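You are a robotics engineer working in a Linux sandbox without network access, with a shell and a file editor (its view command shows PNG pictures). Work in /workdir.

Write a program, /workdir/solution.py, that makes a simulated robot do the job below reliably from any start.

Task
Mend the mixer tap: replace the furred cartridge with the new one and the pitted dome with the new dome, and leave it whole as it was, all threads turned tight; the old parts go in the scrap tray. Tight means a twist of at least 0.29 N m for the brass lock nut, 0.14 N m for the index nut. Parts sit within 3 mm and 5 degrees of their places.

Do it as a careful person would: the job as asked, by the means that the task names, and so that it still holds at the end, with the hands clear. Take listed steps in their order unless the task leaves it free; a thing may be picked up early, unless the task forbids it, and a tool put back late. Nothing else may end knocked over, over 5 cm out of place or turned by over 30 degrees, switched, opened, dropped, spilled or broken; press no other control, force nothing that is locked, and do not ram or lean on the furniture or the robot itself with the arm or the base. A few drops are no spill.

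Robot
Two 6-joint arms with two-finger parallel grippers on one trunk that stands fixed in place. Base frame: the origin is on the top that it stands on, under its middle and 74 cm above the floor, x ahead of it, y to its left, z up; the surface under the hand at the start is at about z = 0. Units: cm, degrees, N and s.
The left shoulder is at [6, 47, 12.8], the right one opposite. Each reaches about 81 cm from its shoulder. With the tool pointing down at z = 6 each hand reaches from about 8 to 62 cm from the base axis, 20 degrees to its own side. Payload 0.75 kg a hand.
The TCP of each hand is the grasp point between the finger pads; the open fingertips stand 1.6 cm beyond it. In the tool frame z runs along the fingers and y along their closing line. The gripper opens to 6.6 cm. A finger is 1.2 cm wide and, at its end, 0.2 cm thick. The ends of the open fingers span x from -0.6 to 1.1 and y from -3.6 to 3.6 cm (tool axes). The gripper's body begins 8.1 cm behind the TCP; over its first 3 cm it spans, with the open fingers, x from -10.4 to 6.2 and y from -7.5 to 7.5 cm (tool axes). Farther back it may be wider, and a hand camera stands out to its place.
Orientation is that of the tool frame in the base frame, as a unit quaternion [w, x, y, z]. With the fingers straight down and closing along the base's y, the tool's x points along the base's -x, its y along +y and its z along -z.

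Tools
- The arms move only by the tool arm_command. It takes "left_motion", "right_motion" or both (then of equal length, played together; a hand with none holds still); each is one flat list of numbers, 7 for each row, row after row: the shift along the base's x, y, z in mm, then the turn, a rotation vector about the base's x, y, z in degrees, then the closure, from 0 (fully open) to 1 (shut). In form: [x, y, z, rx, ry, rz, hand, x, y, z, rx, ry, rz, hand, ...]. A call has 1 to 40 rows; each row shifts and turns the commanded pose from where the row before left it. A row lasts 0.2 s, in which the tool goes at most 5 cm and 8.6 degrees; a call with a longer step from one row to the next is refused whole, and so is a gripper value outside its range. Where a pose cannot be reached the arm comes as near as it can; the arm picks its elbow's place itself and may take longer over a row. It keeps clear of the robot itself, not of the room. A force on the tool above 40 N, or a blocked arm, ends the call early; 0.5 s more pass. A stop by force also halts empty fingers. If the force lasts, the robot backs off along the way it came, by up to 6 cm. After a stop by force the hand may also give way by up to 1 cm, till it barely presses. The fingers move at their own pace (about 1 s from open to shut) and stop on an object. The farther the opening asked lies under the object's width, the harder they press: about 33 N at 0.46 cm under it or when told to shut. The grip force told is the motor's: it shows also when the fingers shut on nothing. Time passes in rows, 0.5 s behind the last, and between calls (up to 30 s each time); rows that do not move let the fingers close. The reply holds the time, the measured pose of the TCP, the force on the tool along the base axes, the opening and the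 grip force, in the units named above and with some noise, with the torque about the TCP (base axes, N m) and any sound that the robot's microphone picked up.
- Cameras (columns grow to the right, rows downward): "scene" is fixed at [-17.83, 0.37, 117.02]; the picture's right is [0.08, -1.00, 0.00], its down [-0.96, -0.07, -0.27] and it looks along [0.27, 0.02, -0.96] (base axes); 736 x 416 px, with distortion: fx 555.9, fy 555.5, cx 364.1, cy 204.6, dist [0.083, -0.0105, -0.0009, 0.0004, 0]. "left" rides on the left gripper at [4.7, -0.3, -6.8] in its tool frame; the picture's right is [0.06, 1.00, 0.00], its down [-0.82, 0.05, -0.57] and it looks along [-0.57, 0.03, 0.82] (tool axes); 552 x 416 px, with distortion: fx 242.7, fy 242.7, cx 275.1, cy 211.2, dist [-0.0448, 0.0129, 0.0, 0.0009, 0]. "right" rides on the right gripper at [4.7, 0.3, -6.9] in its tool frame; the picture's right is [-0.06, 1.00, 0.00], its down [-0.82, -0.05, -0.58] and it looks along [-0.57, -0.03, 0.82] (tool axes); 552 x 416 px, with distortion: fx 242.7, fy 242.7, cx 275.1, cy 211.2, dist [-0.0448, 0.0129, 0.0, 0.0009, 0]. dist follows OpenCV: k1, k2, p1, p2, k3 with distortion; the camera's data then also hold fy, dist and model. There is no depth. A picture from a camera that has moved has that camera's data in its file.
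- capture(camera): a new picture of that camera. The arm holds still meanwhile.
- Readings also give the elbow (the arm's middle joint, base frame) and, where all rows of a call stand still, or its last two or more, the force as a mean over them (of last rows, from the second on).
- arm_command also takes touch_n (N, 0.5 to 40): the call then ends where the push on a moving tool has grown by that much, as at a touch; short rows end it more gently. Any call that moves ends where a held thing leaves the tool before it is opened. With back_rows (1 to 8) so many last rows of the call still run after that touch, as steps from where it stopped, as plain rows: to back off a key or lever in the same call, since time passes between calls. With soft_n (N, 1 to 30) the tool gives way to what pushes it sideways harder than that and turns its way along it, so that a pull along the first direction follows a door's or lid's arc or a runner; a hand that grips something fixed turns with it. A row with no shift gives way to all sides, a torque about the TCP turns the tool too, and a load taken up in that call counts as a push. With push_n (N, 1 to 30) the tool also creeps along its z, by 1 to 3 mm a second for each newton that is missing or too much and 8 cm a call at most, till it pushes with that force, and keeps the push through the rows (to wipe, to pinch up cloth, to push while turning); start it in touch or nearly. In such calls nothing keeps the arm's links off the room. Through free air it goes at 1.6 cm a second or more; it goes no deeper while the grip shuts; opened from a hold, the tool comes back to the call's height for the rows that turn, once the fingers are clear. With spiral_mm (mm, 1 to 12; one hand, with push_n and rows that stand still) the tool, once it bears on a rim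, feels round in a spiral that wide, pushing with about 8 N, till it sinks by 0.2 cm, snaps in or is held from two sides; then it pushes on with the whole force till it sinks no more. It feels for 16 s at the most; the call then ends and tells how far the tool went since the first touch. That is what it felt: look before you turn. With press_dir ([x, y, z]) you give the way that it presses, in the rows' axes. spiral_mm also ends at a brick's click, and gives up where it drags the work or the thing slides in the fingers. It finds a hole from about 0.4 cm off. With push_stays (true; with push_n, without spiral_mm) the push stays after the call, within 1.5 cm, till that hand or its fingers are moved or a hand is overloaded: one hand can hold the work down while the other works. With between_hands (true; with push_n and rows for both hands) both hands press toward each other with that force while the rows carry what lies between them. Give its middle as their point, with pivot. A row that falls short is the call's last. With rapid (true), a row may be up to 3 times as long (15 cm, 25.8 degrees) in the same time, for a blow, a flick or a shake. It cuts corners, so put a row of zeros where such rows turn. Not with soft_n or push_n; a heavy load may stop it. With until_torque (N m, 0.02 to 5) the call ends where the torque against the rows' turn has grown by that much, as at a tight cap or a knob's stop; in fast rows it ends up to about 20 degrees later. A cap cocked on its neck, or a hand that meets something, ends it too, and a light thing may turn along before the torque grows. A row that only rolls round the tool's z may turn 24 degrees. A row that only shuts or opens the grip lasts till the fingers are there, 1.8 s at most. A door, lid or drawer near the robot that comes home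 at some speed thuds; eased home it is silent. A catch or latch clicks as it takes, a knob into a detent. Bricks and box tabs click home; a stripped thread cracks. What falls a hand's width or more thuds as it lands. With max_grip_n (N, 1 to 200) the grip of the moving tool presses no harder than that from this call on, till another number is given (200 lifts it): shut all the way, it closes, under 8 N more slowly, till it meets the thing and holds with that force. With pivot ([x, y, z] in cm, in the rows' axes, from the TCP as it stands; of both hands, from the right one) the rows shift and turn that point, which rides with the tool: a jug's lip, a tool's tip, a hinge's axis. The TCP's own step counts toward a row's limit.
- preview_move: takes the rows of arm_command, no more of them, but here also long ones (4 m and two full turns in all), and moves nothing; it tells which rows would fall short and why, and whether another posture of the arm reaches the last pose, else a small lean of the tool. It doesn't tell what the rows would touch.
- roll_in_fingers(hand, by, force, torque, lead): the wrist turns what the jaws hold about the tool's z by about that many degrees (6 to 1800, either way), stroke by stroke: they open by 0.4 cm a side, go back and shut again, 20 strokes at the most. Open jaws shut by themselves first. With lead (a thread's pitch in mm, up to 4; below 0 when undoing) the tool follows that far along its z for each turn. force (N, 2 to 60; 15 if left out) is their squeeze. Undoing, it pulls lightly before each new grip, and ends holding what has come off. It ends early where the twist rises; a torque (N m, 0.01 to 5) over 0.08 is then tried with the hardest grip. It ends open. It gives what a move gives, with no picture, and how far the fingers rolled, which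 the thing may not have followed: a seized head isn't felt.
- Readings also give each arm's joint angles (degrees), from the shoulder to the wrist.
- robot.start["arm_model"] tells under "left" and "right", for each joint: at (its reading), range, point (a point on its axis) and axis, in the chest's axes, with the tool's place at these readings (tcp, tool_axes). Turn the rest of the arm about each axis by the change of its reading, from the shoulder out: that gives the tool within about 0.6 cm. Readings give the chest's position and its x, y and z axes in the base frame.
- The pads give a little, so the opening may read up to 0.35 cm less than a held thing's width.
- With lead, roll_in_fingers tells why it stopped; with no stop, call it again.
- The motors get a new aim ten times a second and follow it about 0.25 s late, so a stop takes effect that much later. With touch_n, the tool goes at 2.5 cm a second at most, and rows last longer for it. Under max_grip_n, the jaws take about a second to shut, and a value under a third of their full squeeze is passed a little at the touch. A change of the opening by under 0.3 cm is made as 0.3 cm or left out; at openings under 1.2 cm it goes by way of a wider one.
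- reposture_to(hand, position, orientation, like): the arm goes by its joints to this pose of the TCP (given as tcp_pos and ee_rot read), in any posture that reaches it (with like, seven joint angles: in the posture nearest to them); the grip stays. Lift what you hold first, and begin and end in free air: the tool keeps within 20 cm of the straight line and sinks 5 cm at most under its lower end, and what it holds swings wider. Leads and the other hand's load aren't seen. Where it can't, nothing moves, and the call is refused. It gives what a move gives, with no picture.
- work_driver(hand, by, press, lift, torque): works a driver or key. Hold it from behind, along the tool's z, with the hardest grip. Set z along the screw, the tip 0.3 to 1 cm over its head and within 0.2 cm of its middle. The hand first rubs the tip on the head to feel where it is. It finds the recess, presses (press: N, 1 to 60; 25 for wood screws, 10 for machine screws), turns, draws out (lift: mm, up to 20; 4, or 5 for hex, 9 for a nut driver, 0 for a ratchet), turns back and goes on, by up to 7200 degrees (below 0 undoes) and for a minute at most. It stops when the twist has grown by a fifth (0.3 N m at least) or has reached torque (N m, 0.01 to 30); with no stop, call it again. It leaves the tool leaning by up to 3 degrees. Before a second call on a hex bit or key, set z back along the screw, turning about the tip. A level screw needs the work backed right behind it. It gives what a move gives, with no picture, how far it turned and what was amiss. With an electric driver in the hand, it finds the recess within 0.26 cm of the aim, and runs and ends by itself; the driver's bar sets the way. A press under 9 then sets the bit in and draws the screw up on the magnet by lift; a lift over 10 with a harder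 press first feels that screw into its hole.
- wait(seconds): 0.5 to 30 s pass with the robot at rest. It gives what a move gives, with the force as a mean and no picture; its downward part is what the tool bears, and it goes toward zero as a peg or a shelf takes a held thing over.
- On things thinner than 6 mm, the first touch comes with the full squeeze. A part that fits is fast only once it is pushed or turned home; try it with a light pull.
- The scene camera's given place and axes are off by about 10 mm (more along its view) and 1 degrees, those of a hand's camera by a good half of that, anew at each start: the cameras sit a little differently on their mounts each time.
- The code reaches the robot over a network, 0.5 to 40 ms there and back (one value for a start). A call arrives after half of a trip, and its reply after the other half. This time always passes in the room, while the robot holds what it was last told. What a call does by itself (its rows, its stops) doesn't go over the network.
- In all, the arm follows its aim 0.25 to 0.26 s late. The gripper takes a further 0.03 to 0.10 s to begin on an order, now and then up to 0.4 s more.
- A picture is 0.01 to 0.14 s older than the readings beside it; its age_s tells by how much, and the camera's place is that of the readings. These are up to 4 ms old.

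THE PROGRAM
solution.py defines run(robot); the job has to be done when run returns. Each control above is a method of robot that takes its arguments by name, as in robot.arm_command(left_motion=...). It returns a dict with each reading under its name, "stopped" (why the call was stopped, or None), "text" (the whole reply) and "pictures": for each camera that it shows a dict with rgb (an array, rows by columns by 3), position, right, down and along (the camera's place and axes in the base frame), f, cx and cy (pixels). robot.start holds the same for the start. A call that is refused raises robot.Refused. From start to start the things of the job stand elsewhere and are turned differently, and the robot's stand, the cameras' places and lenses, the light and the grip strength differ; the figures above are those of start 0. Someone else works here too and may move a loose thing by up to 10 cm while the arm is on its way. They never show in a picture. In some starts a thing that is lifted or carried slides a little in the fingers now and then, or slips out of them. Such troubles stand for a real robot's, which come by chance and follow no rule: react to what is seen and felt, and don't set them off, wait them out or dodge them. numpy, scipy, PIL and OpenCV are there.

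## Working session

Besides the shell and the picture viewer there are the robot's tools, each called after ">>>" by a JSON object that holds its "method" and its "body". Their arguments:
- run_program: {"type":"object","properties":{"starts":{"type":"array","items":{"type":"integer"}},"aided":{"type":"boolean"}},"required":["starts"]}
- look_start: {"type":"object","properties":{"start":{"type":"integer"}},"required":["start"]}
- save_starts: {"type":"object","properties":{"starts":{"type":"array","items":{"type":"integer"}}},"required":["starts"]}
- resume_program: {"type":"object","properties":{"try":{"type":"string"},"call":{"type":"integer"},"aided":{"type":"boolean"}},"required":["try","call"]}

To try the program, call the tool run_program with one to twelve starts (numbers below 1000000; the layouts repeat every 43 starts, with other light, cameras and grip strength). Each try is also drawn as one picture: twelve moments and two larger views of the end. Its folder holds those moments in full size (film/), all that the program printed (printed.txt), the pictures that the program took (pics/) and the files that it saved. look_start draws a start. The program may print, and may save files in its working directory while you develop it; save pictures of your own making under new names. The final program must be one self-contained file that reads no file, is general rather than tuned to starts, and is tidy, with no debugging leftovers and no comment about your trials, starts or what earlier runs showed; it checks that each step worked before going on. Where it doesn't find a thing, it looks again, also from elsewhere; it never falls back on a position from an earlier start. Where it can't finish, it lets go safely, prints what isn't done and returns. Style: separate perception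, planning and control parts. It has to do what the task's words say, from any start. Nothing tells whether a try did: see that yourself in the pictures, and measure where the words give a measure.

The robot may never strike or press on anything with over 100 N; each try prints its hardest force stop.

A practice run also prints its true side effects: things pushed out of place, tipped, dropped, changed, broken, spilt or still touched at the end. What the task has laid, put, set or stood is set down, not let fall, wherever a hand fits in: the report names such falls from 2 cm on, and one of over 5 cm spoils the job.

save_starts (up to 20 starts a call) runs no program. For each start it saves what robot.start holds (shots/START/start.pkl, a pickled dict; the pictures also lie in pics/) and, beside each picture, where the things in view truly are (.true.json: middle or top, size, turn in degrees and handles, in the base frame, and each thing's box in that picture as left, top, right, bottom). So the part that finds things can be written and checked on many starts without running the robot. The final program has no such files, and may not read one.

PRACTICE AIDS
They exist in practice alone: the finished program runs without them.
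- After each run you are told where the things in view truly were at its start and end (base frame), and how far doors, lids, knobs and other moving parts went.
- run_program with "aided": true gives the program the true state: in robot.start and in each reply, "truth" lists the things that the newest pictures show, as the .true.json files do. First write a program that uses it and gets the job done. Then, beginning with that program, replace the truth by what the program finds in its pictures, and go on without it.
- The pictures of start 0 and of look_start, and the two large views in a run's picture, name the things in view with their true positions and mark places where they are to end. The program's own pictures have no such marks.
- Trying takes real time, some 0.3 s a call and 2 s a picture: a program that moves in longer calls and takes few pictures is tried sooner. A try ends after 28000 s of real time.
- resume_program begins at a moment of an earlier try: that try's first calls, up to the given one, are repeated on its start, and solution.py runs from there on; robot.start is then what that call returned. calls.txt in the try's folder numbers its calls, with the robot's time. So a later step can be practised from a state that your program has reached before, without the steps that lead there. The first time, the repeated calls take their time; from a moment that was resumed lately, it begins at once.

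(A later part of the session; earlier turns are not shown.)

```bash
cd /workdir/runs && for s in 0 3 9 10 17 21; do echo == $s; grep -E "SPILL|find_covered|find_fallen|fallen_grasp|measure|TROUBLE|TEXT" 040_start$s/log.txt | cut -c1-250 | head -5; done; for s in 2 7; do echo == $s;  grep -E "SPILL|spill|find_covered|find_fallen|fallen_grasp|TROUBLE|TEXT|plan_put|find_leaning|close" 040_start$s/log.txt | grep -v "close 30.00 -> 2\.[23]" | cut -c1-220; done
```

```text
== 0
 185  SPILL index nut [ 17.69 -24.13   4.13]
 199      find_covered [23, 24, 25] [(17.0, -22.0), (36.8, -12.9), (35.3, -10.8), (4.9, -6.6), (2.0, -5.7), (23.7, 7.7)]
 274      find_covered [23, 24, 25, 26, 27, 28, 29, 30, 31, 32, 33, 34, 35, 36, 37, 38, 39, 40, 41, 42, 43, 44, 45, 46, 47] [(59.1, -63.5), (56.5, -50.8), (-10.1, -45.6), (-11.7, -43.3), (-2.8, -28.8)]
 360     !! TROUBLE in locate the index nut is not to be seen p [ 26.14 -14.05  23.98] w 4.9
 372      find_covered [73, 74, 75] [(8.9, -44.8), (16.9, -22.0), (35.7, -11.4), (2.0, -5.7), (22.4, 7.9)]
== 3
 177  SPILL index nut [ 17.56 -22.78   4.12]
 191      find_covered [23, 24, 25] [(16.2, -23.7), (38.9, -4.5), (23.1, 8.2)]
 264      find_covered [23, 24, 25, 26, 27, 28, 29, 30, 31, 32, 33, 34, 35, 36, 37, 38, 39, 40, 41, 42, 43, 44, 45, 46] [(59.1, -62.2), (56.6, -49.7), (61.1, -48.4), (12.4, -46.3), (9.5, -45.6), (-9.2, -45.2), (-10.3, -42.0), (-0.2, -31.5)]
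 343     !! TROUBLE in locate the index nut is not to be seen p [ 26.04 -13.54  23.94] w 4.85
 354      find_covered [71, 72, 73] [(16.2, -23.7), (38.4, -4.1), (35.5, -0.2), (35.6, 3.0), (-5.9, 3.6), (21.6, 8.0)]
== 9
 176  SPILL index nut [20.57 -6.52  4.48]
 190      find_covered [23, 24, 25] [(15.8, -26.0), (53.0, -13.9), (19.2, -6.8), (-7.0, 5.5), (34.6, 5.5)]
 254      find_covered [23, 24, 25, 26, 27, 28, 29, 30, 31, 32, 33, 34, 35, 36, 37, 38, 39, 40, 41, 42, 43, 44, 45] [(16.6, -47.2), (15.2, -31.5)]
 327     !! TROUBLE in locate the index nut is not to be seen p [ 41.12 -12.95  24.13] w 4.89
 338      find_covered [69, 70, 71] [(15.8, -26.0), (35.7, -19.6), (35.1, -18.2), (53.0, -13.8), (19.1, -6.8), (-6.7, 5.4), (34.5, 5.5)]
== 10
 185  SPILL index nut [ 11.11 -11.09   4.11]
 199      find_covered [23, 24, 25] [(5.0, -26.5), (3.1, -22.3), (10.2, -19.5), (9.8, 4.5), (-1.1, 6.6), (26.2, 9.1)]
 261      find_covered [23, 24, 25, 27, 28, 29, 30, 31, 32, 33, 34, 35, 36, 37, 38, 39, 40, 41, 42, 43, 44] [(59.8, -70.8), (64.0, -59.8), (61.6, -45.7), (65.0, -43.3), (14.5, -41.8), (5.5, -26.4), (2.7, -23.3), (7.5, -24.0)]
 332     !! TROUBLE in locate the index nut is not to be seen p [30.86 -8.57 23.72] w 4.88
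 344      find_covered [66, 67, 68] [(4.8, -26.5), (4.8, -24.5), (7.5, -24.0), (2.9, -22.6), (10.2, -19.6), (9.6, 4.7), (-1.2, 6.6), (26.3, 9.1)]
== 17
 204  SPILL index nut [ 37.59 -14.62   4.03]
 219      find_covered [23, 24, 25] [(15.7, 11.5)]
 278      find_covered [23, 24, 25, 26, 27, 28, 29, 30, 31, 32, 33, 34, 35, 36, 37, 38, 39, 40, 41, 42, 43] [(63.8, -47.5), (3.9, -26.1), (-2.3, 5.7)]
 345     !! TROUBLE in locate the index nut is not to be seen p [31.03 -8.66 24.23] w 4.94
 356      find_covered [65, 66, 67] [(15.9, 11.5)]
== 21
 187  SPILL index nut [ 13.51 -20.21   4.14]
 201      find_covered [23, 24, 25] [(4.4, -31.5), (32.8, -26.3), (43.7, -21.9), (13.1, -6.2), (25.6, 7.8), (29.9, 6.9)]
 264      find_covered [23, 24, 25, 26, 27, 28, 29, 30, 31, 32, 33, 34, 35, 36, 37, 38, 39, 40, 41, 42, 43, 44, 45] [(13.3, -51.7), (32.5, -26.4)]
 343     !! TROUBLE in locate the index nut is not to be seen p [ 30.33 -13.05  23.58] w 4.87
 355      find_covered [69, 70, 71] [(4.7, -31.6), (32.8, -26.2), (43.6, -21.8), (12.2, -6.2), (29.8, 6.8), (25.8, 7.7)]
== 2
 194  SPILL index nut [ 33.81 -15.06   3.97]
 208      find_covered [23, 24, 25] [(26.2, -24.3), (10.0, 2.7)]
 222      find_fallen [26, 27, 28] [ 26.2  -24.26   0.  ] [ 25.88 -24.09   1.81]/y-0/t0 s0.35 all ['0.00', '0.32', '0.35'] mid [ 25.88 -24.09   1.01] [([25.4, -24.1, 1.2], 90)] 1s OK
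 222    fallen_grasp (50, -40) [ 25.16 -23.68   1.86]/y-210/t40 room 0.4
 234     close 30.00 -> 2.50
 237     plan_put [ 35. -16.   0.] None -> [ 35.69 -16.41   1.2 ]/side149
 271      find_covered [32, 33, 34] [(36.8, -16.6)]
 285      find_fallen [35, 36, 37] [ 36.8  -16.57   0.  ] [ 36.56 -16.95   1.51]/y-0/t0 s0.59 all ['0.00', '0.19', '0.59'] mid [ 36.56 -16.95   0.71] [([36.1, -16.9, 0.8], 180)] 1s OK
 285    fallen_grasp (50, -40) [ 37.15 -16.36   1.86]/y45/t40 room 1.6
 305     plan_put [ 35. -16.   0.] None -> [ 34.23 -16.21   1.2 ]/side15
 338      find_covered [41, 42, 43] [(34.9, -14.8)]
 352      find_fallen [44, 45, 46] [ 34.94 -14.81   0.  ] [ 34.14 -15.53   1.14]/side15 s0.46 all ['0.00', '0.46', '0.29'] mid [ 34.92 -15.33   1.14] [([34.4, -15.3, 1.2], 90)] 1s OK
 352    fallen_grasp (50, -40) [ 35.92 -15.06   1.86]/y15/t40 room 1.6
 375     plan_put [ 35. -16.   0.] None -> [ 35. -16.   0.]/15
 419   plan_put [ 35. -16.   0.] None -> [ 35. -16.   0.]/-0
 456    close 30.00 -> 4.33
 461   TEXT arm_command ['heard: pop']
 467   plan_put [ 49. -34.   0.] 16.84 -> [ 49. -34.   0.]/17
 503    close 30.00 -> 5.30
 514  SPILL pitted dome [  6.86 -10.37   4.84]
 534    find_covered [66, 67, 68] [(4.8, -35.7), (5.7, -26.4), (6.0, -25.0), (7.7, -24.9), (17.2, -17.6), (-2.8, 6.6), (26.1, 9.0)]
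 548    find_fallen [69, 70, 71] [ 17.21 -17.64   0.  ] [ 18.71 -18.66   2.66]/side147 s0.64 all ['0.18', '0.64', '0.21'] mid [ 16.87 -17.45   2.66] [([16.4, -17.4, 2.7], 90)] 2s OK
 558      find_covered [72, 73, 74] [(7.8, -25.0), (16.8, -17.5), (12.4, -2.6), (11.6, 3.0)]
 614      find_covered [72, 73, 74, 75, 76, 77, 78, 79, 80, 81, 82, 83, 84, 85, 86, 87, 88, 89, 90, 91, 92] [(43.0, -71.8), (47.5, -71.5), (60.4, -69.7), (64.5, -55.9), (62.2, -43.4), (5.6, -26.5), (6.0, -25.0), (7.8, -2
 623    !! TROUBLE in grip the pitted dome is not where it was p [ 16.49 -16.67   6.29] w 6.59
 641    find_covered [97, 98, 99] [(6.4, -26.5), (7.8, -25.2), (16.9, -17.6), (12.4, -2.5), (11.4, 2.7)]
 698    find_covered [97, 98, 99, 100, 101, 102, 103, 104, 105, 106, 107, 108, 109, 110, 111, 112, 113, 114, 115, 116, 117] [(44.2, -71.7), (60.4, -69.7), (64.5, -55.9), (62.3, -43.4), (5.5, -26.5), (6.0, -25.0), (7.8, -
 711      find_covered [119, 120, 121] [(7.8, -25.0), (16.9, -17.6), (12.3, -2.6), (11.4, 2.7)]
 768      find_covered [119, 120, 121, 122, 123, 124, 125, 126, 127, 128, 129, 130, 131, 132, 133, 134, 135, 136, 137, 138, 139] [(44.6, -71.6), (60.4, -69.7), (64.5, -55.9), (62.2, -43.4), (5.7, -26.5), (6.0, -25.0), (7
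 777    !! TROUBLE in grip the pitted dome is not where it was p [ 16.91 -17.19   6.24] w 6.59
 795    find_covered [144, 145, 146] [(6.4, -26.5), (7.8, -25.3), (16.9, -17.6), (12.4, -2.6), (11.7, 2.9)]
 853    find_covered [144, 145, 146, 147, 148, 149, 150, 151, 152, 153, 154, 155, 156, 157, 158, 159, 160, 161, 162, 163, 164] [(44.3, -71.6), (60.4, -69.7), (64.5, -55.9), (62.2, -43.4), (5.6, -26.5), (6.0, -25.0), (7.8
 865      find_covered [166, 167, 168] [(6.4, -26.5), (7.8, -25.2), (16.9, -17.6), (12.3, -2.6), (11.7, 2.9)]
 924      find_covered [166, 167, 168, 169, 170, 171, 172, 173, 174, 175, 176, 177, 178, 179, 180, 181, 182, 183, 184, 185, 186] [(44.4, -71.6), (60.3, -69.7), (64.5, -55.9), (62.2, -43.4), (5.7, -26.5), (6.0, -25.0), (7
 933    !! TROUBLE in grip the pitted dome is not where it was p [ 16.66 -17.29   6.15] w 6.59
 953    find_covered [191, 192, 193] [(7.8, -25.3), (16.9, -17.6), (12.4, -2.6), (11.4, 2.7)]
1013    find_covered [191, 192, 193, 194, 195, 196, 197, 198, 199, 200, 201, 202, 203, 204, 205, 206, 207, 208, 209, 210, 211] [(42.9, -71.8), (47.4, -71.6), (60.4, -69.7), (64.5, -55.9), (62.2, -43.5), (5.7, -26.4), (6.
1026      find_covered [213, 214, 215] [(16.9, -17.5), (12.4, -2.5), (11.5, 2.9)]
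1086      find_covered [213, 214, 215, 216, 217, 218, 219, 220, 221, 222, 223, 224, 225, 226, 227, 228, 229, 230, 231, 232, 233] [(43.3, -71.7), (47.4, -71.6), (60.4, -69.7), (64.4, -55.9), (62.3, -43.4), (5.7, -26.5), (
1094    !! TROUBLE in grip the pitted dome is not where it was p [ 16.59 -17.41   6.07] w 6.59
== 7
 188  SPILL index nut [ 39.66 -24.18   4.17]
 202      find_covered [23, 24, 25] [(62.3, -46.4), (40.8, -24.1), (36.4, -8.1)]
 261      find_covered [23, 24, 25, 26, 27, 28, 29, 30, 31, 32, 33, 34, 35, 36, 37, 38, 39, 40, 41, 42, 43] [(58.1, -70.4), (64.1, -56.3), (61.4, -43.4), (-2.5, 5.5)]
 285   plan_put [ 38. -24.   0.] None -> [ 38. -24.   0.]/-0
 327    close 30.00 -> 4.32
 332   TEXT arm_command ['heard: pop']
 337   plan_put [ 47. -29.   0.] 23.70 -> [ 47. -29.   0.]/24
 344    TEXT arm_command ['heard: thud', 'stopped in row 8 (right hand): the held thing left the tool; the commanded pose is now the measured one']
 344    !! TROUBLE in set_down the part left the fingers p [ 46.95 -28.88  14.54] w 0.0
 373    TEXT arm_command ['stopped in row 1 (right hand): the force on the tool passed its limit at 51 N (the readings are from after the stop); the commanded pose is now the measured one']
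 373    close 30.00 -> 5.82
 373    !! TROUBLE in grip the fingers don't hold the lever p [ 38.89 -31.6    2.6 ] w 5.82
 404    close 30.00 -> 4.35
 407   plan_put [ 37. -39.   0.] 14.47 -> [ 37. -39.   0.]/14
 412   plan_put [ 46. -38.   0.] 12.68 -> [ 46. -38.   0.]/13
 415   plan_put [ 31. -48.   0.] -2.29 -> [ 31. -48.   0.]/-2
 418   plan_put [ 42. -47.   0.] 0.00 -> [ 42. -47.   0.]/-0
 421   plan_put [ 24. -17.   0.] -20.98 -> [ 24. -17.   0.]/-21
 424   plan_put [ 37. -55.   0.] -14.47 -> [ 37. -55.   0.]/-14
 427   plan_put [ 49. -53.   0.] -7.94 -> [ 49. -53.   0.]/-8
 462    close 30.00 -> 5.28
 473  SPILL pitted dome [ 12.56 -16.94   4.83]
 493    find_covered [71, 72, 73] [(21.0, -18.9), (33.3, -12.7), (39.6, -10.7), (40.9, -9.5), (24.5, 9.5)]
 551    find_covered [71, 72, 73, 74, 75, 76, 77, 78, 79, 80, 81, 82, 83, 84, 85, 86, 87, 88, 89, 90, 91] [(45.2, -71.7), (59.2, -70.5), (63.7, -56.2), (62.4, -43.5), (21.0, -18.5)]
 564      find_covered [93, 94, 95] [(11.7, -37.3), (20.7, -19.0), (38.5, -9.2), (3.6, -5.0), (33.9, -5.7), (-3.7, 6.9)]
 622      find_covered [93, 94, 95, 96, 97, 98, 99, 100, 101, 102, 103, 104, 105, 106, 107, 108, 109, 110, 111, 112, 113] [(45.2, -71.7), (59.2, -70.5), (63.7, -56.2), (61.4, -43.6), (20.9, -18.5)]
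 637    close 30.00 -> 5.31
 648   plan_put [ 22.31 -34.95   0.4 ] -> [ 22.31 -34.95   0.4 ]/45
 684    close 30.00 -> 4.67
 701    close 30.00 -> 4.74
 716    close 30.00 -> 4.67
 728    close 30.00 -> 4.67
 744    close 30.00 -> 4.74
 760  SPILL lock nut [ 17.66 -18.49   4.24]
 774      find_covered [123, 124, 125] [(9.5, -16.4), (38.9, -9.8), (14.7, -7.2), (3.2, -5.0), (-6.0, 7.7), (23.7, 10.2)]
 828      find_covered [123, 124, 125, 126, 127, 128, 129, 130, 131, 132, 133, 134, 135, 136, 137, 138, 139, 140, 141, 142, 143] [(45.2, -71.8), (59.3, -70.7), (63.8, -56.2), (12.2, -49.0), (61.6, -43.6), (4.0, -25.0), (
 845    close 30.00 -> 4.74
 848   plan_put [ 15. -18.   0.] None -> [ 15. -18.   0.]/-30
 891    close 30.00 -> 3.33
 910  SPILL furred cartridge [  2.02 -13.06   4.01]
 931    find_covered [154, 155, 156] [(1.0, -36.6), (4.7, -26.5), (2.3, -24.9), (4.0, -25.0), (33.3, -12.1), (11.0, -11.9), (15.1, -7.2), (-1.7, 6.9), (1.4, 6.1)]
 988    find_covered [154, 155, 156, 157, 158, 159, 160, 161, 162, 163, 164, 165, 166, 167, 168, 169, 170, 171, 172, 173, 174] [(59.4, -70.9), (64.0, -56.2), (61.7, -43.4), (65.1, -43.2), (4.0, -25.0)]
1054   !! TROUBLE in locate the furred cartridge is not to be seen p [32.06 -8.7  23.92] w 5.92
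1072    find_covered [198, 199, 200] [(1.1, -36.6), (5.9, -25.7), (2.3, -24.9), (4.5, -25.1), (15.4, -18.0), (33.3, -12.1), (10.9, -11.9), (14.8, -7.3), (-0.9, 6.6)]
1127    find_covered [198, 199, 200, 201, 202, 203, 204, 205, 206, 207, 208, 209, 210, 211, 212, 213, 214, 215, 216, 217, 218] [(59.4, -70.9), (64.0, -56.1), (61.7, -43.6), (65.0, -43.2), (6.7, -25.1), (4.5, -25.1)]
1172      find_covered [230, 231, 232] [(5.1, -26.5), (6.8, -25.1), (4.6, -24.8), (2.2, -24.6), (10.7, -11.9), (14.8, -7.2), (-6.2, 4.1), (-14.5, 8.6)]
1228      find_covered [230, 231, 232, 233, 234, 235, 236, 237, 238, 239, 240, 241, 242, 243, 244, 245, 246, 247, 248, 249, 250] [(59.4, -70.9), (64.0, -56.2), (12.4, -48.7), (11.0, -48.5), (61.8, -43.6), (6.7, -25.1), (
1242    !! TROUBLE in grip the furred cartridge is not where it was p [ 14.98 -18.66   8.78] w 5.09
1261    find_covered [257, 258, 259] [(6.1, -25.6), (4.6, -24.9), (2.2, -24.6), (10.7, -11.9), (14.8, -7.2), (-6.1, 4.1), (-14.5, 8.6)]
1318    find_covered [257, 258, 259, 260, 261, 262, 263, 264, 265, 266, 267, 268, 269, 270, 271, 272, 273, 274, 275, 276, 277] [(59.4, -70.9), (64.0, -56.1), (12.4, -49.2), (10.7, -49.2), (61.8, -43.5), (64.9, -43.3), (6
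1337      find_covered [281, 282, 283] [(4.9, -26.5), (6.8, -25.1), (4.6, -24.8), (2.2, -24.6), (10.8, -11.9), (14.8, -7.2), (-6.1, 4.3), (-14.5, 8.9)]
1397      find_covered [281, 282, 283, 284, 285, 286, 287, 288, 289, 290, 291, 292, 293, 294, 295, 296, 297, 298, 299, 300, 301] [(59.4, -70.9), (64.0, -56.2), (12.4, -49.3), (10.7, -49.9), (61.8, -43.5), (64.9, -43.4), 
1405    !! TROUBLE in grip the furred cartridge is not where it was p [ 14.53 -17.86   8.81] w 5.09
1424    find_covered [306, 307, 308] [(5.1, -26.5), (6.8, -25.1), (4.8, -24.9), (10.7, -11.8), (39.9, -11.7), (14.8, -7.1), (-6.1, 4.2), (-14.5, 8.9)]
1482    find_covered [306, 307, 308, 309, 310, 311, 312, 313, 314, 315, 316, 317, 318, 319, 320, 321, 322, 323, 324, 325, 326] [(59.4, -70.9), (64.0, -56.2), (12.4, -48.5), (11.2, -48.4), (61.8, -43.5), (65.0, -43.3), (6
1502      find_covered [330, 331, 332] [(6.1, -25.6), (4.6, -24.9), (2.2, -24.6), (10.6, -11.8), (14.8, -7.1), (-6.1, 4.0), (-14.5, 8.6)]
1560      find_covered [330, 331, 332, 333, 334, 335, 336, 337, 338, 339, 340, 341, 342, 343, 344, 345, 346, 347, 348, 349, 350] [(59.4, -70.8), (64.1, -56.1), (12.4, -48.9), (11.0, -48.8), (61.7, -43.5), (65.0, -43.3), 
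1569    !! TROUBLE in grip the furred cartridge is not where it was p [ 14.54 -18.05   8.85] w 5.09
```

```bash
cd /workdir/dev && ls && wc -l p*.py x_dev.py && cat dev.sh mk.sh && ls ../runs | tail -30
```

```text
G
L
M
__pycache__
base.py
cam.py
dev.sh
e34.py
e36.py
e39.py
e40.py
e41.py
ed.py
fing.py
kin.py
lay.py
lib.py
lv.py
mk.sh
mont.py
p0_geometry.py
p1_see.py
p2_plan.py
p3_arm.py
p4_hand.py
p5_job.py
pv.py
pz.py
rl.py
see.py
study.py
summ.py
t1.py
t10.py
t2.py
t3.py
t4.py
t5.py
t6.py
t7.out
t7.py
t8.py
t9.py
view
x_dev.py
x_early.py
x_p.py
x_probe.py
x_q.py
x_run.py
   250 p0_geometry.py
   574 p1_see.py
   293 p2_plan.py
   233 p3_arm.py
   383 p4_hand.py
   406 p5_job.py
    18 pv.py
    14 pz.py
   188 x_dev.py
  2359 total
#!/bin/bash
cd /workdir/dev; cat p0_geometry.py p1_see.py p2_plan.py p3_arm.py p4_hand.py p5_job.py x_dev.py > ../solution.py; [ -n "$1" ] && echo "$1" >> ../solution.py; python3 -m py_compile ../solution.py; python3 -m pyflakes ../solution.py 2>/dev/null | head
#!/bin/bash
cd /workdir/dev; cat "$@" > ../solution.py; python3 -m py_compile ../solution.py
037_start0
037_start12
037_start20
037_start36
037_start39
037_start40
037_start41
037_start5
038_start0
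038_start12
038_start36
038_start39
038_start40
038_start41
038_start44
038_start56
039_start0
039_start14
039_start2
039_start3
039_start7
039_start9
040_start0
040_start10
040_start17
040_start2
040_start21
040_start3
040_start7
040_start9
```

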